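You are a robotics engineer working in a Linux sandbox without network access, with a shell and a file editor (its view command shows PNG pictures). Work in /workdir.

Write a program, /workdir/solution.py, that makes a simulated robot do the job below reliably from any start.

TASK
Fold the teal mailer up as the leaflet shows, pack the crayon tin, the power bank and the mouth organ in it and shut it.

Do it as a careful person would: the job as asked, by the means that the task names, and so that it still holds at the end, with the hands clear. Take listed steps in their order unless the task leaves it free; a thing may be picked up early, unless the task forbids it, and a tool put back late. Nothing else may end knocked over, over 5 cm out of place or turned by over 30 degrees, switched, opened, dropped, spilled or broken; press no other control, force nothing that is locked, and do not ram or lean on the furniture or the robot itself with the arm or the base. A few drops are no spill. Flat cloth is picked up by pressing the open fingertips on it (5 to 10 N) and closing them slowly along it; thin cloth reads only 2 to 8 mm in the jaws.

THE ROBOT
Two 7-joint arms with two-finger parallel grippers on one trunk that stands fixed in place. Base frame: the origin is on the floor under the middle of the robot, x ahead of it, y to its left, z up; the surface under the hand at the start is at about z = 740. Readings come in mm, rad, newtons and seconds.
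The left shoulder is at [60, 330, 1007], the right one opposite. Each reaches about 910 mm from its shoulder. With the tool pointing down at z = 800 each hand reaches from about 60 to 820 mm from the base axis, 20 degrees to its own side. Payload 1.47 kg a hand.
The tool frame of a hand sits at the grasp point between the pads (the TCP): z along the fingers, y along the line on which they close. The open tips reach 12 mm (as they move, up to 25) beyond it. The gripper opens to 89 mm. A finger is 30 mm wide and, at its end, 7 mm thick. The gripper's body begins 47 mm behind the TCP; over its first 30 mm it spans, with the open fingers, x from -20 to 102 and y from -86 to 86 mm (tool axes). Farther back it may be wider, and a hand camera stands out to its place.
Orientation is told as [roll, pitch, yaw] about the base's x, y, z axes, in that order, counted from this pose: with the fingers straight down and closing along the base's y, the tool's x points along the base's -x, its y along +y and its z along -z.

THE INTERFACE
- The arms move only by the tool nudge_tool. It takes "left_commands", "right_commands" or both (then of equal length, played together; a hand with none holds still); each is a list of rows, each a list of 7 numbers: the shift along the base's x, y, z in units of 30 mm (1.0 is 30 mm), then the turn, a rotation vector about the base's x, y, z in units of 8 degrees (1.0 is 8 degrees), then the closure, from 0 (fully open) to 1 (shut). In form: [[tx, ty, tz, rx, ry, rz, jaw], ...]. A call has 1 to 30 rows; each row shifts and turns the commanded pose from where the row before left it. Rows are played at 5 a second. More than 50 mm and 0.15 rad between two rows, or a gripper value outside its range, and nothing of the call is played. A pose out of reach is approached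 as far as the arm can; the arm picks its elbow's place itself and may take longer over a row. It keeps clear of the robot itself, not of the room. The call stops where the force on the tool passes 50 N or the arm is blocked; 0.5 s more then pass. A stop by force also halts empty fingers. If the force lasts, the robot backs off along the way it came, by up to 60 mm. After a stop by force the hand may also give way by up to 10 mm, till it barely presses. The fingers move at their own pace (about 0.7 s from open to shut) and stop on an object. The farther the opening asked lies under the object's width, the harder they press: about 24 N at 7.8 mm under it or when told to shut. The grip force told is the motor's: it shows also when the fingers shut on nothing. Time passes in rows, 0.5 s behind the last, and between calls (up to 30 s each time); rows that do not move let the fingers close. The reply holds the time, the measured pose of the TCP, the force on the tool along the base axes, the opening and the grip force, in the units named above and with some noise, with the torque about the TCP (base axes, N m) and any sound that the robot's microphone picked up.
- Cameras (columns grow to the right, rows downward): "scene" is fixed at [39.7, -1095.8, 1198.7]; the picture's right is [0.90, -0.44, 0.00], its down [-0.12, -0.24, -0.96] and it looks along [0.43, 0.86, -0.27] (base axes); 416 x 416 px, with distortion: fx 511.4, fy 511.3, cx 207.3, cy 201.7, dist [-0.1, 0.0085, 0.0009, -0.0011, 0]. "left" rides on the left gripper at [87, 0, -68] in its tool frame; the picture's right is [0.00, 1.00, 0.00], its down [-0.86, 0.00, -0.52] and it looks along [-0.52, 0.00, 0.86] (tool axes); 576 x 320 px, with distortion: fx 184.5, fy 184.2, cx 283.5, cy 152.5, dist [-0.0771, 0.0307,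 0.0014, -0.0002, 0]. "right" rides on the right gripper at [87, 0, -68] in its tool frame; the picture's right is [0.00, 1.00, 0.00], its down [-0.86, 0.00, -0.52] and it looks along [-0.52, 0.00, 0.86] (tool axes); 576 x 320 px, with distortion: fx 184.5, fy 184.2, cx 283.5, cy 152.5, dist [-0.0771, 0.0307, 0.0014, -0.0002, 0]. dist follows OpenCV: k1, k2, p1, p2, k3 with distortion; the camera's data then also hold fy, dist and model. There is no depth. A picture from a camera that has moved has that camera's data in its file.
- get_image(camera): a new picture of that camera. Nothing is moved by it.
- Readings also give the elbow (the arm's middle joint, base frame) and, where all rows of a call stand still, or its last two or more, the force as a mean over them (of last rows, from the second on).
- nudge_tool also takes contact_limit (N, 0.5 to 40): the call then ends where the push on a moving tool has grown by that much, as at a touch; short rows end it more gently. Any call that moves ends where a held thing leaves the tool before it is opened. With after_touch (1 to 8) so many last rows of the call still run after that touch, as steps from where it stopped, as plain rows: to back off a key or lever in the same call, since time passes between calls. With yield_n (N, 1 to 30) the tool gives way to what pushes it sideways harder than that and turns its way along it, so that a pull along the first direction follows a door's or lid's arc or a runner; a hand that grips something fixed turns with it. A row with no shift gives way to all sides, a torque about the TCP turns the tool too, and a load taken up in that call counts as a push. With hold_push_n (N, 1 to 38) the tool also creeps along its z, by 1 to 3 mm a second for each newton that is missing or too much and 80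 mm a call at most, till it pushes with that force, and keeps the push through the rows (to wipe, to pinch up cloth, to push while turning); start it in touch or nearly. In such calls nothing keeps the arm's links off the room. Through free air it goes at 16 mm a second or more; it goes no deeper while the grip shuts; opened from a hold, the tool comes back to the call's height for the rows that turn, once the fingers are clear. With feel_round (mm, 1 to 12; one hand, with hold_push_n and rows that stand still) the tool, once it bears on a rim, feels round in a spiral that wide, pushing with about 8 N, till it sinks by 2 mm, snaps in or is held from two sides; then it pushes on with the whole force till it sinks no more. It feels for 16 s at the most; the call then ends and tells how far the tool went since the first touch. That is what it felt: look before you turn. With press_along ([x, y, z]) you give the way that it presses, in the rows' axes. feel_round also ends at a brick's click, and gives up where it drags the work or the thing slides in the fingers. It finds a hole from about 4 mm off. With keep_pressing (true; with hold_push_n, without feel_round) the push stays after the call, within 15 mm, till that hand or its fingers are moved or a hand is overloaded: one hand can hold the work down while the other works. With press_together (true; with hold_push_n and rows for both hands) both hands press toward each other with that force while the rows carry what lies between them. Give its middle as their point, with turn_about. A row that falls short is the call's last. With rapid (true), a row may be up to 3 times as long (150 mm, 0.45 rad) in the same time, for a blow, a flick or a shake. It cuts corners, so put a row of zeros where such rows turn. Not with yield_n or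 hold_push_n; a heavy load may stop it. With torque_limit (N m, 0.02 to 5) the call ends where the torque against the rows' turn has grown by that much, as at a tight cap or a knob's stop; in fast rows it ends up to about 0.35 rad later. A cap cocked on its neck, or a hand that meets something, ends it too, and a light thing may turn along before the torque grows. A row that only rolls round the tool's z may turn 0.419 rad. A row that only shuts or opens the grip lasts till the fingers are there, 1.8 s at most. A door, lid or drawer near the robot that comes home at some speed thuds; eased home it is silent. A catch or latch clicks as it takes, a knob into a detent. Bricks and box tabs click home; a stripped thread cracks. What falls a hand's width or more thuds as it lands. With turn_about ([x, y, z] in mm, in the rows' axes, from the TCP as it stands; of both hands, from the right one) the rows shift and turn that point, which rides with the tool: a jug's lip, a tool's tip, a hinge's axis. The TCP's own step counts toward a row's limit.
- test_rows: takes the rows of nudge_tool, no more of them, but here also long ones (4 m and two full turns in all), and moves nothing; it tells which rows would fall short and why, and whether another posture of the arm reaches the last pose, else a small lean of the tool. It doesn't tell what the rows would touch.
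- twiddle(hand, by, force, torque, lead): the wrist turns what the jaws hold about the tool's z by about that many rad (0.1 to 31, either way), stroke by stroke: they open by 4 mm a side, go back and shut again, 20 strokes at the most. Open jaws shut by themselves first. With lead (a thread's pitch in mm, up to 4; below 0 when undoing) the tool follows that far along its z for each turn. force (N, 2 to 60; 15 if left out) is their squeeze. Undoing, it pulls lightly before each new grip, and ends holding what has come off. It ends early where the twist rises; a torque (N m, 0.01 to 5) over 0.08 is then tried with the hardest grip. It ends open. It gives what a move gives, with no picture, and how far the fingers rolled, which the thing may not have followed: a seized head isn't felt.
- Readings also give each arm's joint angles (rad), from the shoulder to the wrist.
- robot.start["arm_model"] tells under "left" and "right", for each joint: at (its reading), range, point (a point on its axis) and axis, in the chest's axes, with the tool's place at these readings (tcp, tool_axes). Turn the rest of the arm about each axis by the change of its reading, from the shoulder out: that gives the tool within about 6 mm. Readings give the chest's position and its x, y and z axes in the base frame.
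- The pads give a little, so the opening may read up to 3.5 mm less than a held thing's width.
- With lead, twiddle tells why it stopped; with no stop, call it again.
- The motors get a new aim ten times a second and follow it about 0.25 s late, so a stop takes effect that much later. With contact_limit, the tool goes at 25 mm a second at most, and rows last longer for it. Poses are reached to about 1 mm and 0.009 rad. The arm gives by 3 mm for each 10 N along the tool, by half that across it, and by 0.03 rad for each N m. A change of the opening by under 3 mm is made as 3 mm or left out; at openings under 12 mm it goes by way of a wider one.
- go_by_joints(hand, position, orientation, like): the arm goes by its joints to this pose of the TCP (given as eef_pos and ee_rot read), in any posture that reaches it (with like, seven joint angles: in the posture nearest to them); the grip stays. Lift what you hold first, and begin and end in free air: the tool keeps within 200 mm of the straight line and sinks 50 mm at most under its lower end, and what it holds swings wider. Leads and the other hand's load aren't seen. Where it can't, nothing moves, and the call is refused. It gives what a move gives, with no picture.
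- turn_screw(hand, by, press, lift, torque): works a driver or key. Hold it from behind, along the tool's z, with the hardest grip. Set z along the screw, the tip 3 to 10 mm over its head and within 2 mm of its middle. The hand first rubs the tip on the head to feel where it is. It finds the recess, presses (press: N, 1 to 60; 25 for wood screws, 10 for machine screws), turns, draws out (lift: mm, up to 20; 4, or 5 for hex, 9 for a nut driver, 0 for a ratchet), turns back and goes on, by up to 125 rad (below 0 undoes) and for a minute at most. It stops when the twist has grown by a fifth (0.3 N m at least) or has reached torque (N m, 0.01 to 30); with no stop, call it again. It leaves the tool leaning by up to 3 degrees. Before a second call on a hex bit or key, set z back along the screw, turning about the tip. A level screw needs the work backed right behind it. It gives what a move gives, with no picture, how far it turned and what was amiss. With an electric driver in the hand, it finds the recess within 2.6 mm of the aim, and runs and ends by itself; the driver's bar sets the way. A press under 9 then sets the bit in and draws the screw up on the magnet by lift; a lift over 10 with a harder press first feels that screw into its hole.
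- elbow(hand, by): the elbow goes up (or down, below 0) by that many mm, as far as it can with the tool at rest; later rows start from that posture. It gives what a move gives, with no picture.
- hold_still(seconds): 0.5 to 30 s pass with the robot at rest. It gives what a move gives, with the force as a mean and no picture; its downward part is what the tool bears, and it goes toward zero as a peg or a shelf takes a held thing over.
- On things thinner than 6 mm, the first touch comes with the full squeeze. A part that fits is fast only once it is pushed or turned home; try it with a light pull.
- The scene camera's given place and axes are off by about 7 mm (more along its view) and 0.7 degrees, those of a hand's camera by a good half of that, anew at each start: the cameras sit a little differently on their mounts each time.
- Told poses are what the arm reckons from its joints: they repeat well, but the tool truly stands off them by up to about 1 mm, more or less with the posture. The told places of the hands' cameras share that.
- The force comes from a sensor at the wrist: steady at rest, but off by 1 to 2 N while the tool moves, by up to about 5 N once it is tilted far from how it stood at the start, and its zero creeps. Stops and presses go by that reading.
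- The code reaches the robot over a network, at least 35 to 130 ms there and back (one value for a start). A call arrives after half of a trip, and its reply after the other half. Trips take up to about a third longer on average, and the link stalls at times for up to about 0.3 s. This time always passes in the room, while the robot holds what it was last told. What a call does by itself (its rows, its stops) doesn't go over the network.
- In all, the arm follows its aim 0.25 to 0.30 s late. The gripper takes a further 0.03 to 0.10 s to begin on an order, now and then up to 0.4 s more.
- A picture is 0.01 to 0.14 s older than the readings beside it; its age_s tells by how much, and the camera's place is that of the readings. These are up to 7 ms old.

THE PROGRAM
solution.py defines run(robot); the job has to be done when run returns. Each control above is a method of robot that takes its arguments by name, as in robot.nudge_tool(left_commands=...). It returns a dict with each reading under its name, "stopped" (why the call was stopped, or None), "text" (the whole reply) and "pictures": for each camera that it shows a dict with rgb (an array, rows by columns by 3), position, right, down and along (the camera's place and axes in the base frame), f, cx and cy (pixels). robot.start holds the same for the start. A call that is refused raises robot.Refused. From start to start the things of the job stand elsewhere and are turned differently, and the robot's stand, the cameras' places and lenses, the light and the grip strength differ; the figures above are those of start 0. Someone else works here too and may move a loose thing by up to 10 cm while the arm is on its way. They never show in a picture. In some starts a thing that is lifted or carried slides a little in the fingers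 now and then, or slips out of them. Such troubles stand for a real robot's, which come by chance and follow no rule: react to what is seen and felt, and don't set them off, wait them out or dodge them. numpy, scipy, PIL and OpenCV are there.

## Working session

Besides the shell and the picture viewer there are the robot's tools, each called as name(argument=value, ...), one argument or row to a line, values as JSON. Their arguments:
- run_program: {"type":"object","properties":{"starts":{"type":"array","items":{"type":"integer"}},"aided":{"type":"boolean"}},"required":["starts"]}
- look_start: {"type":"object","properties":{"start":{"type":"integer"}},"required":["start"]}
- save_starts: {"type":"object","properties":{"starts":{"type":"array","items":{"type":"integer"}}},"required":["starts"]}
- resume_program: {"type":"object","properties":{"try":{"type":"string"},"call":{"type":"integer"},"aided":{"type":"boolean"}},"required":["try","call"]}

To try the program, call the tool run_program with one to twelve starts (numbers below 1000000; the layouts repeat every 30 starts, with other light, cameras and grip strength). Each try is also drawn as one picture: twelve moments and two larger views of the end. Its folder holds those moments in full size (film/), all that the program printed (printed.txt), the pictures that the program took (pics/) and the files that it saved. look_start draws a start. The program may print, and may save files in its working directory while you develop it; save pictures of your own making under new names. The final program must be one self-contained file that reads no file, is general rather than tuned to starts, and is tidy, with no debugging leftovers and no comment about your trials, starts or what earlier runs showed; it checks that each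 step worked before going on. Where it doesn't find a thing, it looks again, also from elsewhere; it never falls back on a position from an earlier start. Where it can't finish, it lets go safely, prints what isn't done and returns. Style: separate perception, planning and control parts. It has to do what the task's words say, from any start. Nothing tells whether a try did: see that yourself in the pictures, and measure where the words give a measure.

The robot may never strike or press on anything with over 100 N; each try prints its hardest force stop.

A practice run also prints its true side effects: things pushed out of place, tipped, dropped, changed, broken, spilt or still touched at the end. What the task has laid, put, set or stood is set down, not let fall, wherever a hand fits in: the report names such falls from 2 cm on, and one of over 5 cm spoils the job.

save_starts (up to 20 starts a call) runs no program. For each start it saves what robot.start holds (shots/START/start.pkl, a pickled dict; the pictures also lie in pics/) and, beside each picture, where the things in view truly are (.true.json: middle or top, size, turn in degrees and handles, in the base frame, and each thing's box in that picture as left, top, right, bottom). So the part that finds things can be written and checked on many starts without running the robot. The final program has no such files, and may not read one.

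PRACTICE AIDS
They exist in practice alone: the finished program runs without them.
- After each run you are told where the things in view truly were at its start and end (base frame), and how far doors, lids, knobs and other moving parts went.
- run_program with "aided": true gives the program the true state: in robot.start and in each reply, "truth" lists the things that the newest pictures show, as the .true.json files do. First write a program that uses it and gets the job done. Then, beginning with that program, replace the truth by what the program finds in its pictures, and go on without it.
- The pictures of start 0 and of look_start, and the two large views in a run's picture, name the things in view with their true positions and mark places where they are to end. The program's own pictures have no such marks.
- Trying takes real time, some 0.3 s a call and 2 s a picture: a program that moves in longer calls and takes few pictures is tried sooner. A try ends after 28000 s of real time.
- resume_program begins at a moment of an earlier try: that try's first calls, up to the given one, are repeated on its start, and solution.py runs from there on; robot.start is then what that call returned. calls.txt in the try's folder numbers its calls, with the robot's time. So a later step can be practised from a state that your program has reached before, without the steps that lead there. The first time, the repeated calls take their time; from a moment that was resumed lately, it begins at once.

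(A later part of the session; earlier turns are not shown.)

```bash
cd /workdir; ls runs | tail -12; for s in 0 1 4 6; do echo "##### $s"; grep -n -E "====|STOP|SOUND|lock_flap|narrow|press|INPLACE" runs/039_start$s/log.txt | tail -32 | cut -c1-260; done
```

```text
038_start17
038_start24
038_start3
038_start9
039_start0
039_start1
039_start14
039_start2
039_start24
039_start4
039_start5
039_start6
##### 0
116:INPLACE True 71 7
127:==== #156 fold the left back ear in bW=84 fW=86 LbE=-43 LfE=90 Lid=-41 RbE=90 RfE=89
129:INPLACE True 175 18
141:==== #173 roll the right side wall over and lock it bW=82 fW=86 LbE=91 LfE=90 Lid=-41 RbE=90 RfE=89
143:INPLACE True 32 0
150:INPLACE True 115 3
169:#207 452s lock_flap:1558 r(79,-8,58) F(0,0,4) o36 RiW=14 RWt=99
170:#208 454s lock_flap:1560 r(79,-8,30) o36 RiW=48
171:#209 458s narrow_on_wa:1549 r(89,-8,35) F(-6,1,-2) o20 M(3,-1,3)y0 t1 RiW=73 RWt=91
172:#210 460s lock_flap:1560 r(82,-8,32) o37 M(3,-1,1)y0 t0 RiW=56 RoW=88
173:#211 465s narrow_on_wa:1549 r(88,-7,36) F(-4,1,-1) o20 M(2,0,4)y1 t1 RiW=75
174:#212 466s lock_flap:1560 r(82,-9,33) o36 M(2,0,1)y1 t0 RiW=59 RWt=86
175:#213 471s narrow_on_wa:1549 r(88,-7,36) F(-3,1,-2) o19 M(3,1,4)y1 t2 RiW=80
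176:#214 473s lock_flap:1564 r(90,-8,35) o40 M(2,1,1)y1 t0 RiW=66
177:#215 474s lock_flap:1565 r(90,-8,105) o40 RiW=44 RoW=52 RWt=57
178:#216 476s lock_flap:1567 r(88,-2,72) RiW=50 RWt=66
179:#217 479s lock_flap:pres r(86,-2,69) F(5,-7,24) RbE=97 RfE=97 RiW=60 RWt=59
180:#218 480s lock_flap:1569 r(88,-3,104) RbE=90 RfE=89 RiW=44 RWt=57
185:INPLACE True 157 11
190:#231 506s narrow_on_wa:1549 r(76,-9,57) F(0,4,-4) o66 M(0,-2,3)y-1 t1 RiW=103 RoW=76 RWt=14
192:#233 509s lock_flap:1558 r(79,-9,60) F(-1,3,-2) o66 M(0,-2,5)y-0 t2 LoW=2 RbE=88 RoW=72
193:#234 511s lock_flap:1560 r(74,-8,46) F(-4,-1,15) o64 M(-1,-2,1)y-0 t0 fW=92 RbE=90 RfE=115 RiW=107 RoW=78 RWt=12
194:#235 515s narrow_on_wa:1549 r(93,-10,34) F(-5,1,2) o65 M(15,-5,1)y1 t0 bW=87 LoW=0 RfE=105 RoW=77
195:#236 516s lock_flap:1560 r(83,-11,35) o65 M(13,-5,1)y1 t0 RfE=89 RiW=110 RoW=84 RWt=3
196:#237 521s narrow_on_wa:1549 r(89,-8,41) F(-3,1,-2) o64 M(14,-4,6)y1 t2 LoW=2 RbE=88 RiW=118 RoW=78 RWt=0
197:#238 522s lock_flap:1560 r(82,-8,36) F(2,1,-1) o64 M(13,-4,2)y1 t1 LoW=1 RiW=114 RoW=85
198:#239 526s narrow_on_wa:1549 r(88,-9,41) F(-2,3,-2) o64 M(13,-4,6)y1 t3 LoW=3 RiW=119 RoW=78
199:#240 528s lock_flap:1564 r(88,-9,40) F(-1,3,-1) o64 M(13,-5,5)y1 t2 
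200:#241 530s lock_flap:1565 r(89,-10,108) F(-3,3,-4) o64 M(23,-6,38)y2 t23 bW=85 LoW=23 RbE=84 RiW=112 RoW=58 RWt=4
201:#242 532s lock_flap:1567 r(88,-3,78) F(3,-2,0) o64 M(26,-1,25)y4 t13 LoW=13 RbE=87 RoW=76 RWt=-2
202:#243 534s lock_flap:pres r(91,-3,9) F(6,0,-0) o29 M(11,2,2)y2 t0 LbE=76 LfE=74 LoW=6 RbE=90 RiW=114 RoW=90 RWt=46
203:#244 536s lock_flap:1569 r(90,-3,55) F(2,-1,-9) o17 M(9,3,28)y-0 t14 fW=90 LoW=11 LWt=3 RiW=122 RWt=56
##### 1
132:==== #164 fold the left back ear in bW=83 fW=84 LbE=-41 LfE=89 Lid=-39 RbE=91 RfE=89
134:INPLACE True 164 19
146:==== #180 roll the right side wall over and lock it bW=84 fW=84 LbE=90 LfE=89 Lid=-39 RbE=91 RfE=89
148:INPLACE True 30 0
155:INPLACE True 114 4
162:#200 449s square_walls:pres r(90,5,59) F(1,1,4) o64  STOP stopped in row 2 (right hand): the held thing left the tool; the comma
174:#214 488s lock_flap:1558 r(79,-8,57) F(0,0,4) o37 RiW=15 RWt=99
175:#215 490s lock_flap:1560 r(80,-8,32) o37 RiW=46
176:#216 495s narrow_on_wa:1549 r(88,-7,36) F(-5,1,-1) o19 M(2,-1,4)y0 t1 RbE=90 RiW=77 RWt=88
177:#217 497s lock_flap:1560 r(81,-8,32) o36 M(1,-2,1)y0 t0 RiW=60 RoW=88
178:#218 502s narrow_on_wa:1549 r(88,-7,37) F(-5,1,-1) o18 M(2,-1,4)y1 t1 fW=91 RiW=84 RWt=84
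179:#219 503s lock_flap:1560 r(81,-9,32) o36 M(2,-1,1)y1 t0 RiW=64
180:#220 508s narrow_on_wa:1549 r(89,-7,36) F(-3,1,-1) o17 M(2,0,3)y1 t1 RiW=89 RWt=80
181:#221 510s lock_flap:1564 r(91,-9,35) o40 M(2,-1,1)y1 t0 RiW=77 RWt=75
182:#222 512s lock_flap:1565 r(90,-9,105) o40 RiW=49 RoW=52 RWt=57
183:#223 514s lock_flap:1567 r(87,-2,73) RiW=53 RWt=62
184:#224 517s lock_flap:pres r(86,-2,68) F(4,-7,21) M(2,0,1)y1 t0 RbE=97 RfE=97 RiW=62 RWt=57
185:#225 518s lock_flap:1569 r(87,-2,104) RbE=91 RfE=89 RiW=49
190:INPLACE True 159 14
195:#238 544s narrow_on_wa:1549 r(76,-9,57) F(0,3,-4) o64 M(1,0,3)y-1 t1 RiW=110 RoW=78 RWt=10
197:#240 547s lock_flap:1558 r(77,-9,60) F(-5,1,-3) o64 M(2,-1,5)y0 t2 LoW=2 RoW=77
198:#241 549s lock_flap:1560 r(78,-7,47) F(1,-4,21) o64 M(2,-1,1)y0 t0 RbE=95 RfE=95
199:#242 553s narrow_on_wa:1549 r(88,-8,37) F(-9,1,9) o64 M(12,-3,1)y0 t0 LoW=0 RbE=92 RfE=92 RiW=115 RoW=79 RWt=5
200:#243 554s lock_flap:1560 r(86,-8,34) F(3,5,8) o64 M(12,-3,2)y0 t0 RbE=95 RfE=89 RiW=122 RoW=82 RWt=0
201:#244 560s narrow_on_wa:1549 r(88,-10,37) F(-6,4,-3) o62 M(15,-5,3)y1 t1 bW=87 RbE=88
202:#245 561s lock_flap:1560 r(83,-11,34) F(2,1,-1) o62 M(13,-5,2)y1 t0 RoW=85 RWt=-2
203:#246 566s narrow_on_wa:1549 r(86,-9,42) F(-4,1,-3) o62 M(14,-4,6)y1 t3 LoW=2 RoW=80
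204:#247 568s lock_flap:1564 r(87,-8,40) F(-3,1,-1) o62 M(14,-3,5)y1 t2 
205:#248 570s lock_flap:1565 r(88,-10,109) F(-2,0,-3) o62 M(28,-4,38)y1 t23 LoW=23 RbE=86 RiW=118 RoW=63
206:#249 572s lock_flap:1567 r(90,-3,78) F(3,-2,0) o62 M(28,0,24)y3 t13 LbE=87 LfE=86 LoW=13 RbE=92 RoW=78 RWt=-4
207:#250 576s lock_flap:pres r(90,-2,14) F(5,0,-1) o9 M(1,6,2)y0 t0 bW=85 fW=88 LbE=78 LfE=72 LoW=6 RbE=90 RiW=122 RoW=90 RWt=57
208:#251 578s lock_flap:1569 r(89,-3,58) F(-3,0,-11) o16 M(8,7,25)y-1 t13 LoW=12
##### 4
157:==== #198 fold the left back ear in bW=84 fW=84 LbE=-42 LfE=91 Lid=-41 RbE=89 RfE=91
159:INPLACE True 165 18
171:==== #214 roll the right side wall over and lock it bW=83 fW=84 LbE=90 LfE=91 Lid=-41 RbE=89 RfE=91
173:INPLACE True 29 0
180:INPLACE True 116 2
199:#249 571s lock_flap:1558 r(78,-7,57) F(1,0,3) o36 RiW=13 RWt=99
200:#250 573s lock_flap:1560 r(79,-8,31) o36 RiW=45
201:#251 578s narrow_on_wa:1549 r(89,-8,35) F(-4,0,-2) o20 M(2,0,3)y1 t1 RiW=74 RWt=90
202:#252 580s lock_flap:1560 r(82,-8,32) o37 M(2,0,1)y2 t0 RiW=56 RWt=88
203:#253 585s narrow_on_wa:1549 r(88,-7,36) F(-4,1,-1) o18 M(1,0,3)y2 t1 RiW=80 RWt=86
204:#254 586s lock_flap:1560 r(82,-9,32) o36 M(1,0,1)y2 t0 RiW=62 RoW=88
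205:#255 591s narrow_on_wa:1549 r(88,-7,36) F(-3,0,-1) o18 M(1,1,3)y2 t1 bW=89 RiW=82
206:#256 593s lock_flap:1564 r(90,-8,36) o40 M(1,1,1)y2 t0 RiW=67 RWt=84
207:#257 595s lock_flap:1565 r(91,-8,106) o40 RfE=89 RiW=45 RoW=52 RWt=57
208:#258 597s lock_flap:1567 r(87,-2,72) RiW=50 RWt=65
209:#259 600s lock_flap:pres r(85,-2,69) F(5,-8,23) RbE=96 RfE=96 RiW=60 RWt=59
210:#260 601s lock_flap:1569 r(87,-2,102) RbE=89 RfE=91 RiW=45 RWt=57
215:INPLACE True 153 6
220:#274 630s narrow_on_wa:1549 r(76,-10,56) F(0,2,-5) o66 M(1,-1,2)y-1 t0 RiW=106 RoW=78 RWt=11
222:#276 633s lock_flap:1558 r(79,-9,60) F(0,2,-3) o66 M(0,-1,4)y0 t2 LoW=2 RoW=74
223:#277 634s lock_flap:1560 r(77,-8,49) F(5,-6,20) o64 M(-1,-2,1)y1 t0 RfE=102 RiW=110 RoW=78
224:#278 639s narrow_on_wa:1549 r(86,-9,36) F(-7,2,5) o64 M(10,-4,1)y1 t0 LoW=0 RfE=105 RiW=115 RoW=80 RWt=6
225:#279 640s lock_flap:1560 r(85,-9,35) F(3,0,7) o64 RiW=118 RWt=2
226:#280 645s narrow_on_wa:1549 r(88,-11,36) F(-5,2,-3) o64 M(13,-6,2)y0 t0 RfE=94 RiW=120 RWt=0
227:#281 646s lock_flap:1560 r(83,-9,36) F(2,0,-2) o64 M(10,-4,2)y1 t0 RfE=91 RoW=83
228:#282 650s narrow_on_wa:1549 r(87,-9,42) F(-6,1,-4) o63 M(13,-5,5)y1 t2 LoW=2 RfE=89 RoW=80
229:#283 652s lock_flap:1564 r(87,-8,41) F(-3,1,-2) o63 M(13,-4,4)y1 t2 
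230:#284 654s lock_flap:1565 r(89,-10,108) F(-3,1,-5) o63 M(25,-6,37)y1 t23 bW=86 LoW=23 RbE=86 RiW=116 RoW=62
231:#285 656s lock_flap:1567 r(90,-2,79) F(3,-3,-0) o63 M(28,-2,24)y3 t13 LoW=12 RbE=89 RiW=114 RoW=77 RWt=-2
232:#286 659s lock_flap:pres r(93,0,11) F(8,0,2) o33 M(14,3,1)y1 t0 LbE=78 LfE=73 LoW=6 RfE=91 RiW=116 RoW=90 RWt=40
233:#287 660s lock_flap:1569 r(93,-3,50) F(3,-1,-9) o15 M(10,3,23)y-1 t12 LoW=12 RiW=122 RWt=56
235:#289 666s look:1191 l(-130,60,240) r(130,56,240) M(442,-75,-650)y-58 t154  SOUND heard: thud
##### 6
186:#224 510s lock_flap:pres r(84,0,67) F(1,-4,21) RiW=86 RWt=94
187:#225 512s lock_flap:1569 r(88,-3,100) 
191:==== #229 roll the left side wall over and lock it bW=89 fW=91 LbE=88 LfE=89 Lid=-42 RbE=90 RfE=90 RiW=86 RoW=90 RWt=94
193:INPLACE True 140 2
200:#241 534s square_walls:pres l(-90,1,64) o64 LbE=89 LfE=89 STOP stopped in row 3 (left hand): the held thing left the tool; the comman
201:#242 536s square_walls:pres l(-89,5,64) o58  STOP stopped in row 5 (left hand): the held thing left the tool; the comman
212:#254 568s lock_flap:1558 l(-78,-8,57) F(0,0,5) o36 LiW=16 LWt=99
213:#255 570s lock_flap:1560 l(-79,-9,31) F(2,-1,1) o36 LiW=49
214:#256 575s narrow_on_wa:1549 l(-88,-7,36) F(6,1,-1) o19 M(-4,0,2)y-1 t1 LiW=75 LWt=90
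215:#257 577s lock_flap:1560 l(-81,-9,32) o36 M(-3,0,1)y-1 t0 LiW=57 LoW=88
216:#258 583s narrow_on_wa:1549 l(-88,-8,36) F(5,1,-2) o18 M(-3,0,4)y-1 t1 LiW=80 LWt=86
217:#259 584s lock_flap:1560 l(-82,-9,32) o36 M(-3,0,1)y-1 t0 LiW=63 LWt=84
218:#260 589s narrow_on_wa:1549 l(-88,-7,37) F(4,0,-1) o18 M(-3,1,4)y-2 t1 LiW=85
219:#261 591s lock_flap:1564 l(-90,-8,35) o40 M(-2,1,1)y-2 t0 LiW=71 LWt=82
220:#262 593s lock_flap:1565 l(-90,-9,106) o40 LiW=46 LoW=52 LWt=57
221:#263 594s lock_flap:1567 l(-87,-1,73) LiW=52 LWt=64
222:#264 597s lock_flap:pres l(-86,-1,69) F(-4,-7,22) LbE=92 LfE=93 LiW=60 LWt=59
223:#265 598s lock_flap:1569 l(-88,-3,104) LbE=88 LfE=89 LiW=46 LWt=57
228:INPLACE True 197 5
233:#278 624s narrow_on_wa:1549 l(-76,-9,56) F(0,4,-4) o66 M(0,0,3)y1 t1 LiW=106 LoW=77 LWt=12
235:#280 627s lock_flap:1558 l(-77,-9,61) F(3,3,-2) o66 M(0,-2,5)y-0 t2 LoW=74
236:#281 629s lock_flap:1560 l(-79,-7,49) F(-3,-3,21) o66 M(0,-1,1)y-0 t0 LbE=90 LfE=91
237:#282 634s narrow_on_wa:1549 l(-84,-8,38) F(12,4,8) o66 M(-5,-3,2)y-1 t0 LfE=88
238:#283 635s lock_flap:1560 l(-84,-8,37) F(2,4,13) o66 
239:#284 639s narrow_on_wa:1549 l(-87,-11,37) F(10,5,4) o66 M(-9,-5,2)y-0 t0 
240:#285 640s lock_flap:1560 l(-86,-10,37) F(-1,1,8) o66 M(-8,-4,1)y-0 t0 
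241:#286 644s narrow_on_wa:1549 l(-88,-10,37) F(6,4,-2) o65 M(-10,-4,2)y-1 t0 
242:#287 646s lock_flap:1564 l(-88,-10,36) F(5,3,1) o65 M(-10,-4,1)y-1 t0 
243:#288 648s lock_flap:1565 l(-90,-12,102) F(4,3,-5) o65 M(-19,-6,34)y-0 t21 bW=88 LbE=86 LoW=56
244:#289 650s lock_flap:1567 l(-89,-3,79) F(-1,-3,0) o65 M(-24,-1,24)y-3 t12 LbE=88 LoW=74 LWt=3
245:#290 653s lock_flap:pres l(-86,0,27) F(0,-3,11) o62 M(-13,3,1)y-3 t0 LbE=100 LiW=120 LoW=82 LWt=0
246:#291 654s lock_flap:1569 l(-84,-2,64) F(7,1,-4) o62 M(-17,2,19)y-2 t11 LbE=88 LiW=122 LoW=74 LWt=-6
```

```bash
cd /workdir; cat dev/f_job.py
```

```text
# ============================================================================================= job

class Job:
    """Folds, packs and shuts the mailer, and looks after each step whether it has worked."""

    def __init__(self, robot):
        self.arms = Arms(robot)
        self.eyes = Eyes()
        self.table = self.free_depth = self.mailer = None
        self.folds = {name: 0.0 for name in PANELS}
        self.places = {}
        self.packed = {}
        self.locked = set()
        self.held = None

    def steps(self):
        """Each step as what it is, its action, and the test that it is done."""
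        def between(crease, low, high):
            return lambda: low <= self.folds[crease] <= high

        def doing(action, *arguments):
            return lambda: action(*arguments)

        steps = [("lay the blank out at the table's edge", self.lay_out, lambda: self.lies_at(FRONT_OVERHANGS)),
                 ("fold the back wall up", self.fold_back_wall, between("back", 70, 110)),
                 ("fold the front wall up", self.fold_front_wall, between("front", 70, 110))]
        for hand in ("right", "left"):
            steps += [(f"fold the {hand} front ear in", doing(self.fold_front_ear, hand),
                       between(f"{hand} front ear", 65, 130)),
                      (f"fold the {hand} back ear in", doing(self.fold_back_ear, hand),
                       between(f"{hand} back ear", 65, 130))]
        for hand in ("right", "left"):
            steps.append((f"roll the {hand} side wall over and lock it", doing(self.roll_side_wall, hand),
                          doing(self.locked.__contains__, hand)))
        steps.append(("push the box onto the table", self.push_back, lambda: self.lies_at(self.packing_depth(), 25)))
        for thing in THINGS:
            steps.append((f"pack the {thing.name}", doing(self.pack, thing), doing(self.packed.__contains__, thing)))
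        return steps + [("fold the tuck flap", self.crease_tuck, between("tuck", 65, 120)),
                        ("fold the wings", self.crease_wings,
                         lambda: min(self.folds[f"{hand} wing"] for hand in HANDS) > 80),
                        ("shut the lid", self.shut_lid, lambda: self.folds["lid"] > 85 and self.folds["tuck"] > 70)]

    def run(self):
        steps = self.steps()
        try:
            self.survey()
            while steps:
                self.attempt(*steps[0])
                steps.pop(0)
        except (Unfinished, Mishap, self.arms.robot.Refused) as trouble:
            self.let_go()
            print(f"Stopped: {trouble}. Not done: {'; '.join(what for what, _, _ in steps)}.")

    def attempt(self, what, action, done, tries=4):
        for _ in range(tries):
            if done():
                return
            try:
                action()
            except Mishap as mishap:
                print(f"While trying to {what}: {mishap}")
                self.let_go()
                self.look(*self.loose_creases())
        if not done():
            raise Unfinished(f"could not {what}")

    def let_go(self):
        """Sets down what is carried and takes both hands up and away, last the one that holds the mailer down."""
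        arms = self.arms
        if self.held and arms.opening(self.held) > 15:
            arms.touch(self.held, raised(arms.pose(self.held), TABLE_HEIGHT - arms.tip(self.held)[2]), 4)
        self.held = None
        for hand in sorted(HANDS, key=arms.pressing.__contains__):
            here = opened(arms.pose(hand), min(FULL_OPENING, arms.opening(hand) + (30 if arms.opening(hand) > 1.5 else 0)))
            if arms.tip(hand)[2] < TABLE_HEIGHT + 220:
                away = backed_off(here, 80)
                try:
                    arms.move({hand: [here, None, None, away, raised(away, 90)]}, speed=80)
                except Mishap as mishap:
                    print(f"While taking the {hand} hand away: {mishap}")

    # ----------------------------------------------------------------------------------- looking

    def survey(self):
        """Looks over the whole table: for its edge, the blank and the things."""
        for hand in sorted(HANDS, key=lambda hand: -abs(self.arms.pose(hand).p[1])):
            self.arms.take_posture(hand, survey_poses(hand)[0], upright_posture(0))
        for _ in range(3):
            pictures = self.survey_pictures()
            self.mailer = self.eyes.find_blank(pictures)
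            if self.mailer:
                break
        else:
            raise Unfinished("the blank was not found")
        self.table, self.free_depth = self.eyes.find_table(pictures, self.mailer)
        self.note_things(pictures)

    def survey_pictures(self):
        pictures = []
        for left, right in zip(survey_poses("left"), survey_poses("right")):
            self.arms.travel({"left": left, "right": right}, 240)
            pictures += [self.arms.picture(hand) for hand in HANDS]
        return pictures

    def note_things(self, pictures):
        for thing in THINGS:
            if thing not in self.packed:
                self.places[thing] = self.eyes.find_thing(thing, pictures, self.mailer, self.folds)

    def loose_creases(self):
        sides = [f"{hand} {part}" for hand in HANDS if hand not in self.locked
                 for part in ("outer", "front ear", "back ear")]
        return ["front", "back", "lid", "tuck", "left wing", "right wing"] + sides

    def look(self, *creases):
        """Measures from above where the mailer lies and how far the named creases are folded. Returns the pictures."""
        self.arms.travel({hand: viewpoint(self.table, self.mailer, hand) for hand in HANDS}, 235)
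        for hand in HANDS:
            if self.arms.shoulder_twist(hand) > 35:
                self.arms.take_posture(hand, raised(self.arms.pose(hand), 40), upright_posture(270))
        pictures = [self.arms.picture(hand) for hand in HANDS]
        found = (self.eyes.measure_mailer(pictures, self.mailer, self.folds, creases)
                 or self.eyes.measure_mailer(self.survey_pictures(), self.mailer, self.folds, self.loose_creases()))
        if not found:
            raise Unfinished("the mailer was not found again")
        self.mailer, self.folds = found
        return pictures

    def approach(self, goals, height):
        """Brings the hands near the mailer, and makes sure that it has not been moved meanwhile."""
        self.arms.travel(goals, height)
        if not self.eyes.mailer_in_place([self.arms.picture(hand) for hand in HANDS], self.mailer, self.folds):
            before = self.mailer
            self.look()
            if np.abs(before.place_of(self.mailer)).max() > 4:
                raise Mishap("the mailer has been moved")
            self.arms.travel(goals, height)

    def lies_at(self, depth, tolerance=4.0):
        _, y, yaw = self.table.place_of(self.mailer)
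        return abs(y - depth) < tolerance and abs(yaw) < tolerance / 2

    def packing_depth(self):
        return max(480 - self.table.origin[0], 70.0)

    # ---------------------------------------------------------------------------- moving things

    def pick(self, thing):
        """Takes a thing by its long sides and lifts it just clear of the others. Returns where it lay."""
        arms = self.arms
        for _ in range(5):
            if self.places[thing] is None:
                self.note_things(self.survey_pictures())
                continue
            place = self.places[thing]
            hand = "right" if self.table.place_of(place)[0] > 0 else "left"
            grasp = upright(self.table, hand, place.origin + [0, 0, 4], place.yaw, 150, thing.width)
            arms.travel({hand: opened(raised(grasp, 75), FULL_OPENING), OTHER[hand]: self.aside(OTHER[hand])}, 215)
            seen = self.places[thing] = self.eyes.find_thing(thing, [arms.picture(hand)], self.mailer, self.folds)
            if seen and np.linalg.norm(seen.origin - place.origin) < 20 and abs(wrap(seen.yaw - place.yaw, 180)) < 20:
                break
        else:
            raise Mishap(f"the {thing.name} was not found")
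        grasp = Pose(grasp.p + seen.origin - place.origin, turn("z", wrap(seen.yaw - place.yaw, 180)) @ grasp.R,
                     thing.width + 22)
        arms.move({hand: [raised(grasp, 28), None]}, speed=150)
        arms.touch(hand, grasp, 8)
        if arms.pose(hand).p[2] > grasp.p[2] + 6:
            raise Mishap(f"the fingers met something beside the {thing.name}")
        arms.set_opening(hand, thing.width - 8)
        self.held, self.places[thing] = hand, None
        arms.move({hand: [opened(raised(grasp, 24), thing.width - 8), None]}, speed=80, carrying=True)
        self.check_grip(thing)
        return seen

    def aside(self, hand):
        pose = viewpoint(self.table, self.mailer, hand)
        return shifted(pose, self.table, x=SIDE[hand] * 90)

    def check_grip(self, thing):
        if abs(self.arms.opening(self.held) - thing.width + 1) > 5:
            raise Mishap(f"the {thing.name} is not in the fingers")

    def set_down(self, thing, pose, deeper=5.0):
        """Lowers the held thing until it stands, at `pose` or a little deeper, and lets go. False if it is held up."""
        arms, hand = self.arms, self.held
        self.check_grip(thing)
        arms.touch(hand, raised(pose, -deeper), 3)
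        if arms.pose(hand).p[2] > pose.p[2] + 12:
            return False
        self.check_grip(thing)
        arms.set_opening(hand, thing.width + 10)
        self.held = None
        arms.move({hand: [raised(arms.pose(hand), 90)]}, speed=120)
        return True

    def clear_space(self):
        """Moves the things that lie in the way of the blank or the hands to the side."""
        if None in self.places.values():
            self.note_things(self.survey_pictures())
        for thing in THINGS:
            if self.places[thing] and abs(self.table.place_of(self.places[thing])[0]) < WORK_HALF_WIDTH:
                place = self.pick(thing)
                spot = parking_place(self.table, place, self.mailer, [frame for frame in self.places.values() if frame])
                here = self.arms.pose(self.held)
                over = here._replace(p=np.array([*spot.origin[:2], here.p[2]]))
                self.arms.move({self.held: [over, None]}, speed=150, carrying=True)
                if not self.set_down(thing, raised(over, -24)):
                    raise Mishap(f"the {thing.name} did not reach the table")
                self.places[thing] = Frame(*spot.origin, place.yaw)

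    def stack_height(self):
        return CARD + sum(thing.height for thing in self.packed)

    def note_packed(self, thing, pictures):
        """Notes the thing as packed if the pictures show it in the box."""
        for level in (self.stack_height(), CARD):
            seen = self.eyes.find_near(thing, pictures, self.mailer.to_base([0, PACKING_Y, level]), 62)
            if seen:
                self.packed[thing] = self.mailer.place_of(seen)
                self.places[thing] = None
                return True
        return False

    def pack(self, thing):
        """Lays a thing on those already in the box: the wide ones from front to back, the narrow one across."""
        if self.places[thing] is None and self.note_packed(thing, self.look()):
            return
        self.pick(thing)
        arms, hand, spin = self.arms, self.held, 0 if thing.width > 35 else 270
        across, level = SIDE[hand] * packing_place(thing, self.packed.values()), self.stack_height() + 4

        def at(x, z, turned=spin):
            return opened(self.mailer.hand(hand, (x, PACKING_Y, z), spin=turned, opening=thing.width), thing.width - 8)
        aside, high = at(215, 28, max(spin, 20)), BOX_HEIGHT + 14
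        arms.move({hand: [aside._replace(R=arms.pose(hand).R), aside, at(160, 28), None]}, speed=150, carrying=True)
        self.check_grip(thing)
        arms.move({hand: [at(160, high), at(across, high), None]}, speed=150, carrying=True)
        if not self.set_down(thing, at(across, level), deeper=level - CARD):
            arms.move({hand: [at(across, high + 15), at(200, high + 15), at(200, 40)]}, speed=120, carrying=True)
            raise Mishap(f"the {thing.name} met the box's rim")
        self.keep_off_front_wall(thing, hand)
        self.note_packed(thing, self.look())

    def keep_off_front_wall(self, thing, hand):
        """Sets the thing just laid down farther back if it lies where the tuck flap has to go."""
        arms = self.arms
        grasp = raised(arms.pose(hand), -90)
        seen = self.eyes.find_near(thing, [arms.picture(hand)], arms.tip(hand) - [0, 0, 94], 30)
        shift = seen and PACKING_Y - self.mailer.place_of(seen)[1]
        if thing.width > 35 and shift and shift > 5:
            arms.move({hand: [raised(grasp, 20), None]}, speed=100)
            arms.touch(hand, grasp, 8)
            arms.set_opening(hand, thing.width - 8)
            self.held, goal = hand, shifted(opened(grasp, thing.width - 8), self.mailer, y=shift)
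            arms.move({hand: [opened(raised(grasp, 5), goal.opening), raised(goal, 5), None]}, speed=40, carrying=True)
            self.set_down(thing, goal)

    # --------------------------------------------------------------------------- moving the mailer

    def lay_out(self):
        """Turns the blank until its lid points away from the robot and its front wall overhangs the table."""
        self.clear_space()
        self.look()
        for _ in range(12):
            if TurningPlanner.arrived(*self.table.place_of(self.mailer), slack=12):
                break
            obstacles = [frame for frame in self.places.values() if frame]
            strokes = TurningPlanner(self.table, self.free_depth, obstacles).plan(self.mailer)
            if not strokes:
                raise Mishap("there is no room to turn the blank")
            self.swing(strokes[0])
        else:
            raise Mishap("the blank does not come round")
        self.slide_to(FRONT_OVERHANGS)

    def swing(self, stroke):
        arms, pusher, pinner = self.arms, stroke.hand, OTHER[stroke.hand]
        pin, way = stroke_ways(self.table, self.mailer, stroke)
        self.approach({pinner: raised(pin, 60), pusher: raised(way[0], 60)}, 200)
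        arms.move({pinner: [raised(pin, 8)], pusher: [raised(way[0], 8)]}, speed=120)
        arms.move({pinner: [pin], pusher: [way[0]]}, speed=30)
        arms.move({pinner: [None], pusher: way[1:]}, speed=55)
        arms.move({pinner: [raised(pin, 40)], pusher: [raised(way[-1], 40)]})
        swung = self.mailer.shifted(stroke.pin.real, stroke.pin.imag, stroke.angle)
        self.mailer = swung.shifted(-stroke.pin.real, -stroke.pin.imag)
        self.look()

    def slide_to(self, depth):
        """Both hands draw or push the mailer by its side flaps, square to the table, to `depth` behind the edge."""
        for _ in range(3):
            if self.lies_at(depth):
                return
            x, y, yaw = self.table.place_of(self.mailer)
< truncated lines 297-299 >
...    goal, sense = self.table.shifted(x, aim), np.sign(aim - y)
            starts = {hand: side_flap_push(self.mailer, hand, sense, 9) for hand in HANDS}
            self.approach({hand: raised(starts[hand], 8) for hand in HANDS}, 215)
            self.arms.move({hand: [starts[hand]] for hand in HANDS}, speed=30)
            self.arms.move({hand: [side_flap_push(goal, hand, sense), None] for hand in HANDS}, speed=40)
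            ends = {hand: side_flap_push(goal, hand, sense, 5) for hand in HANDS}
            self.arms.move({hand: [ends[hand], raised(ends[hand], 60)] for hand in HANDS})
            self.mailer = goal
            self.look()

    def push_back(self):
        """Both hands push the box by its front wall to where it is packed and shut."""
        arms, box = self.arms, self.mailer
        x, y, _ = self.table.place_of(box)
        goal = self.table.shifted(x, max(y + 5, self.packing_depth()))
        self.approach({hand: raised(front_wall_push(box, hand, 14), 95) for hand in HANDS}, 200)
        arms.move({hand: [front_wall_push(box, hand, 14)] for hand in HANDS}, speed=120)
        arms.move({hand: [front_wall_push(goal, hand, 0), None] for hand in HANDS}, speed=50)
        arms.move({hand: [front_wall_push(goal, hand, 14), raised(front_wall_push(goal, hand, 14), 100)]
                   for hand in HANDS})
        self.mailer = goal
        self.look("lid")

    # ------------------------------------------------------------------------------------ folding

    def hold(self, hand, pose, force):
        self.arms.move({hand: [raised(pose, 25), raised(pose, 6)]}, speed=150)
        self.arms.move({hand: [raised(pose, -1)]}, speed=30)
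        self.arms.hold_down(hand, force)

    def fold_back_wall(self):
        """Pressing the overhang rocks the lid off the table; the right hand takes its wing and folds the wall over."""
        self.slide_to(FRONT_OVERHANGS)
        arms, box = self.arms, self.mailer
        edge, tilt = -self.table.place_of(box)[1] - 4, 16.0
        lever = LID_HINGE_Y - edge

        def rocker(z):
            return box.hand("left", (50, edge - 22, z), at=FAR_EDGE)

        def holder(z):
            return box.hand("left", (55, -42, z), spin=10, front=20, at=CAMERA_EDGE)
        grip = wing_grip(box, "right", (edge + lever * cos(tilt), lever * sin(tilt)), tilt, 60)
        self.approach({"left": rocker(12), "right": backed_off(grip, 75)}, 150)
        arms.move({"left": [rocker(-9.5), None]}, speed=15)
        arms.move({"left": [None], "right": [grip]}, speed=100)
        arms.move({"left": [None], "right": [opened(grip, 0)]})
        arms.move({"left": [rocker(40), holder(45), holder(22)]}, speed=150)
        arms.move({"left": [holder(2)], "right": back_wall_way(box, [34], [30])}, speed=20)
        arms.hold_down("left", 28)
        for start, end in ((34, 90), (90, 135), (135, 146), (146, 151), (151, 156)):
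            backs = sweep(start, end, 6)[1:]
            slopes = np.interp(backs, [34, 60, 85, 110, 156], [30, 52, 68, 74, 82])
            arms.move({"right": back_wall_way(box, backs, slopes) + [None]}, speed=40)
        arms.wait(20)
        backs = sweep(156, 92, 6)
        arms.move({"right": back_wall_way(box, backs, np.interp(backs, [92, 156], [56, 82])) + [None]}, speed=60)
        arms.set_opening("right", 30)
        arms.move({"right": [backed_off(arms.pose("right"), 80)]})
        arms.lift("left", 30)
        self.folds.update({"back": UPRIGHT, "lid": -42, "left back ear": -42, "right back ear": -42})
        self.look("back", "lid", "left back ear", "right back ear")

    def fold_front_wall(self):
        if not self.lies_at(FRONT_OVERHANGS, 9):
            self.slide_to(FRONT_OVERHANGS)
        arms, box = self.arms, self.mailer
        holder = box.hand("left", (58, 20, CARD))
        way = front_wall_way(box, [-12])
        start = shifted(way[0], box, y=-22)
        self.approach({"left": box.hand("left", (110, -20, 200)), "right": box.hand("right", (130, -100, 200))}, 200)
        arms.move({"left": [raised(holder, 120), raised(holder, 40)],
                   "right": [box.hand("right", (120, -120, 100), spin=10, front=10), raised(start, 50)]})
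        self.hold("left", holder, 30)
        arms.move({"right": [start, None] + way}, speed=100)
        for begin, end in ((-12, 135), (135, 148), (148, 153)):
            arms.move({"right": front_wall_way(box, sweep(begin, end)) + [None]}, speed=50)
        arms.wait(20)
        way = front_wall_way(box, sweep(153, 68))
        arms.move({"right": way + [raised(way[-1], 60)]}, speed=80)
        arms.lift("left", 90)
        self.folds.update({"front": UPRIGHT, "left front ear": -24, "right front ear": -24})
        self.look("front", "left front ear", "right front ear")

    def fold_front_ear(self, hand):
        arms, box, other = self.arms, self.mailer, OTHER[hand]
        holder, way = floor_hold(box, other), front_ear_way(box, hand, [-42], gap=16)
        self.approach({other: raised(holder, 80), hand: raised(way[0], 80)}, 215)
        self.hold(other, holder, 25)
        arms.move({hand: way + [None]})
        arms.move({hand: front_ear_way(box, hand, sweep(-42, 151, 7)) + [None]}, speed=60)
        arms.wait(10)
        way = front_ear_way(box, hand, sweep(151, 70, 7))
        arms.move({hand: way + [raised(way[-1], 70)]}, speed=100)
        arms.move({hand: [box.hand(hand, (170, -50, 150), spin=150)], other: [raised(holder, 90)]})
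        self.folds[f"{hand} front ear"] = UPRIGHT
        self.look("front", f"{hand} front ear")

    def fold_back_ear(self, hand):
        arms, box, other = self.arms, self.mailer, OTHER[hand]
        holder = floor_hold(box, other)

        def behind(x, y):
            return behind_back_ear(box, hand, x, y)
        self.approach({other: raised(holder, 80), hand: raised(behind(195, 118), 20)}, 215)
        self.hold(other, holder, 25)
        arms.move({hand: [behind(170, 118), behind(124, 118), None]})
        arms.move({hand: [behind(126, 70)] + back_ear_way(box, hand, sweep(45, 90, 12)) + [None]}, speed=50)
        arms.move({hand: back_ear_way(box, hand, sweep(90, 153, 12)[1:]) + [None]}, speed=50)
        arms.wait(10)
        way = back_ear_way(box, hand, sweep(153, 70, 12))
        arms.move({hand: way + [backed_off(way[-1], 80)]}, speed=100)
        arms.lift(other, 90)
        self.folds[f"{hand} back ear"] = UPRIGHT
        self.look("back", "lid", f"{hand} back ear")

    def roll_side_wall(self, hand):
        """Rolls a side flap over its two ears and locks it; one that has sprung back is taken up as it stands."""
        arms, other, outer = self.arms, OTHER[hand], self.folds[f"{hand} outer"]
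        curled = self.folds[f"{hand} inner"] > 40
        if outer < 15 and not self.locked:
            self.slide_to(SIDES_OVERHANG)
        holder = floor_hold(self.mailer, other)
        if curled:
            way = flap_catch_way(self.mailer, hand, outer)
            start = backed_off(way[0], 70)
        else:
            start = ear_press(self.mailer, hand, 100 if outer < 15 else 160)
        self.approach({other: raised(holder, 80), hand: start}, 215)
        self.hold(other, holder, 20)
        if curled:
            arms.move({hand: way + [None]}, speed=50)
            self.narrow_on_wall(hand, [(56, opening) for opening in sweep(80, ROLL_OPENING, 6)[1:]])
        else:
            if outer < 15:
                self.square_walls(hand)
                self.lift_flap(hand)
            self.roll_flap(hand)
        arms.hold_down(other, 8)
        self.lock_flap(hand)
        arms.lift(other, 90)
        self.look("front", "back", "lid", f"{hand} outer")
        if self.folds[f"{hand} outer"] < 80:
            self.locked.discard(hand)

    def square_walls(self, hand):
        """Folding the ears has dragged the walls outward; pressing and drawing the ears together stands them upright."""
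        self.arms.move({hand: [ear_press(self.mailer, hand, 68), None]}, speed=60)
        for opening in (76, 70, 64, 58):
            self.arms.press(hand, 12, opening)
        self.arms.lift(hand, 45)

    def lift_flap(self, hand):
        """Lifts the side flap where it overhangs the table and creases it, so that it stands out at a slant."""
        arms, box, outward = self.arms, self.mailer, SIDE[hand]
        way = flap_lift_way(box, hand, [-12])
        start = shifted(way[0], box, x=outward * 22)
        arms.move({hand: [raised(start, 100), raised(start, 50)]})
        arms.move({hand: [start, None] + way}, speed=80)
        arms.move({hand: flap_lift_way(box, hand, sweep(-12, 20)[1:]) + [None]}, speed=60)
        arms.move({hand: flap_lift_way(box, hand, sweep(20, 128)[1:]) + [None]}, speed=70)
        arms.wait(3)
        way = flap_lift_way(box, hand, sweep(128, 40)[1:])
        arms.move({hand: way + [shifted(way[-1], box, x=outward * 110)]}, speed=120)

    def roll_flap(self, hand):
        way = flap_roll_way(self.mailer, hand)
        start = shifted(way[0], self.mailer, x=SIDE[hand] * 25, z=10)
        self.arms.move({hand: [raised(start, max(0.0, self.arms.pose(hand).p[2] - start.p[2])), start, way[0]]}, speed=100)
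        self.arms.move({hand: way[1:] + [None]}, speed=50)

    def narrow_on_wall(self, hand, stations):
        """Narrows the jaws astride the side wall by the inner finger alone; stations are (height, opening)."""
        way, last = [], self.arms.asked[hand]
        for height, opening in stations:
            pose = straddle(self.mailer, hand, height, max(opening, 10), 1)
            way += [opened(pose, last), opened(pose, opening)]
            last = opening
        self.arms.move({hand: way + [None, None]}, speed=15)

    def lock_flap(self, hand):
        """Squeezes the inner wall against the ears and presses it down until its tabs click into the floor.

        The tabs scrape over the floor on their way in, so the hand rises while it squeezes.
        """
        arms, box, clicks = self.arms, self.mailer, self.arms.clicks
        try:
            arms.move({hand: [straddle(box, hand, 56, ROLL_OPENING, 2.3)]}, speed=25)
            for _ in range(3):
                arms.move({hand: [straddle(box, hand, 32, ROLL_OPENING, 2.3), None]}, speed=25)
                self.narrow_on_wall(hand, [(32, 32), (32, 28), (32, 24), (33, 20), (34.5, 16), (36, 12), (36.5, 0)])
                if arms.opening(hand) < 14:
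                    break
            arms.move({hand: [raised(arms.pose(hand), -2), None, opened(raised(arms.pose(hand), -2), 40), None, None]})
            arms.move({hand: [raised(arms.pose(hand), 70)]}, speed=60)
            top = box.hand(hand, (87, -2, BOX_HEIGHT + 5), spin=180, front=5)
            arms.move({hand: [raised(top, 25), None, None, top, None]}, speed=100)
            arms.press(hand, 22, 0, seconds=2.4)
            arms.lift(hand, 45)
        finally:
            self.folds.update({f"{hand} {part}": UPRIGHT for part in ("outer", "top", "inner")})
            if arms.clicks > clicks:
                self.locked.add(hand)

    def crease_tuck(self):
        arms, box, lid = self.arms, self.mailer, self.folds["lid"]
        holder, grip = wall_hold(box), opened(tuck_grip(box, lid, 0), 50)
        self.approach({"left": raised(holder, 60), "right": backed_off(grip, 90)}, 230)
        self.hold("left", holder, 10)
        arms.move({"right": [grip, None]}, speed=100)
        arms.set_opening("right", 0)
        arms.move({"right": [tuck_grip(box, lid, tuck) for tuck in sweep(0, 142, 7)[1:]] + [None]}, speed=80)
        arms.wait(15)
        arms.move({"right": [tuck_grip(box, lid, tuck) for tuck in sweep(142, 88, 7)[1:]] + [None]}, speed=80)
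        arms.set_opening("right", 20)
        arms.move({"right": [backed_off(arms.pose("right"), 100)], "left": [raised(holder, 60)]})
        self.folds.update({"tuck": 85, "right wing": -12})
        self.look("lid", "tuck", "right wing")

    def crease_wings(self):
        """Both hands bend the wings up, then take them from the side and clamp them against the lid."""
        arms, box, lid = self.arms, self.mailer, self.folds["lid"]

        def both(way, speed):
            arms.move({hand: way(hand) + [None] for hand in HANDS}, speed=speed)

        def pinch(*states):
            return lambda hand: [wing_pinch(box, hand, lid, *np.atleast_1d(state)) for state in states]

        def clamp(*states):
            return lambda hand: [wing_clamp(box, hand, lid, *state) for state in states]
        self.approach({hand: backed_off(wing_pinch(box, hand, lid, 0, 50), 70) for hand in HANDS}, 215)
        both(pinch((0, 50)), 100)
        arms.move({hand: pinch(0)(hand) for hand in HANDS})
        both(pinch(*sweep(0, 93, 7)[1:]), 100)
        arms.wait(5)
        both(pinch(*sweep(93, 56, 7)[1:]), 100)
        arms.move({hand: pinch((56, 20))(hand) for hand in HANDS})
        both(lambda hand: [backed_off(arms.pose(hand), 50)] + clamp((160, 8, 38), (130, 8, 38))(hand), 200)
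        both(clamp((95, 8, 38), (75, 1, 31), (50, 0, 30)), 50)
        both(clamp((50, 0, 15), (50, 0, 15)), 30)
        arms.wait(12)
        both(clamp((50, 2, 32), (85, 4, 34), (160, 4, 34)), 60)
        self.folds.update({"left wing": 96, "right wing": 96})
        self.look("lid", "tuck", "left wing", "right wing")

    def shut_lid(self):
        """The right hand brings the lid over, squeezes the tuck flap behind the front wall and presses it home."""
        arms, box, lid = self.arms, self.mailer, min(self.folds["lid"], 45)

        def tongs(*state):
            return lid_tongs(box, *state)

        def reach(angle):
            return np.interp(angle, [-40, 0, 50], [100, 92, 62])
        holder, start = wall_hold(box), shifted(tongs(lid, reach(lid)), box, y=14)
        self.approach({"left": raised(holder, 60), "right": raised(start, 80)}, 230)
        self.hold("left", holder, 10)
        arms.move({"right": [start]}, speed=100)
        arms.move({"right": [tongs(angle, reach(angle)) for angle in sweep(lid, 50, 8)] + [None]}, speed=60)
        for state in ((50, 62, None, 80), (50, 62, None, 70), (51, 61, 98), (53, 58, 112)):
            arms.move({"right": [opened(tongs(*state), arms.asked["right"]), None, tongs(*state), None]}, speed=30)
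        for state in ((57, 54, 114), (62, 49, 113), (68, 42, 108)):
            arms.move({"right": [tongs(*state), None]}, speed=30)
        opening = arms.asked["right"]

        def pressing(y, z):
            return box.hand("right", (0, y - opening / 2, z), spin=270, opening=opening)
        arms.move({"right": [pressing(6, 80), pressing(-8, 78), pressing(-30, 74), pressing(-32, 70), None]}, speed=30)
        arms.press("right", 8, opening, seconds=3)
        arms.wait(8)
        arms.move({"right": [pressing(-32, 140)], "left": [None, raised(holder, 60)]}, speed=60)
        self.folds.update({"lid": UPRIGHT, "tuck": UPRIGHT})
        self.look("lid", "tuck")


def run(robot):
    Job(robot).run()
```

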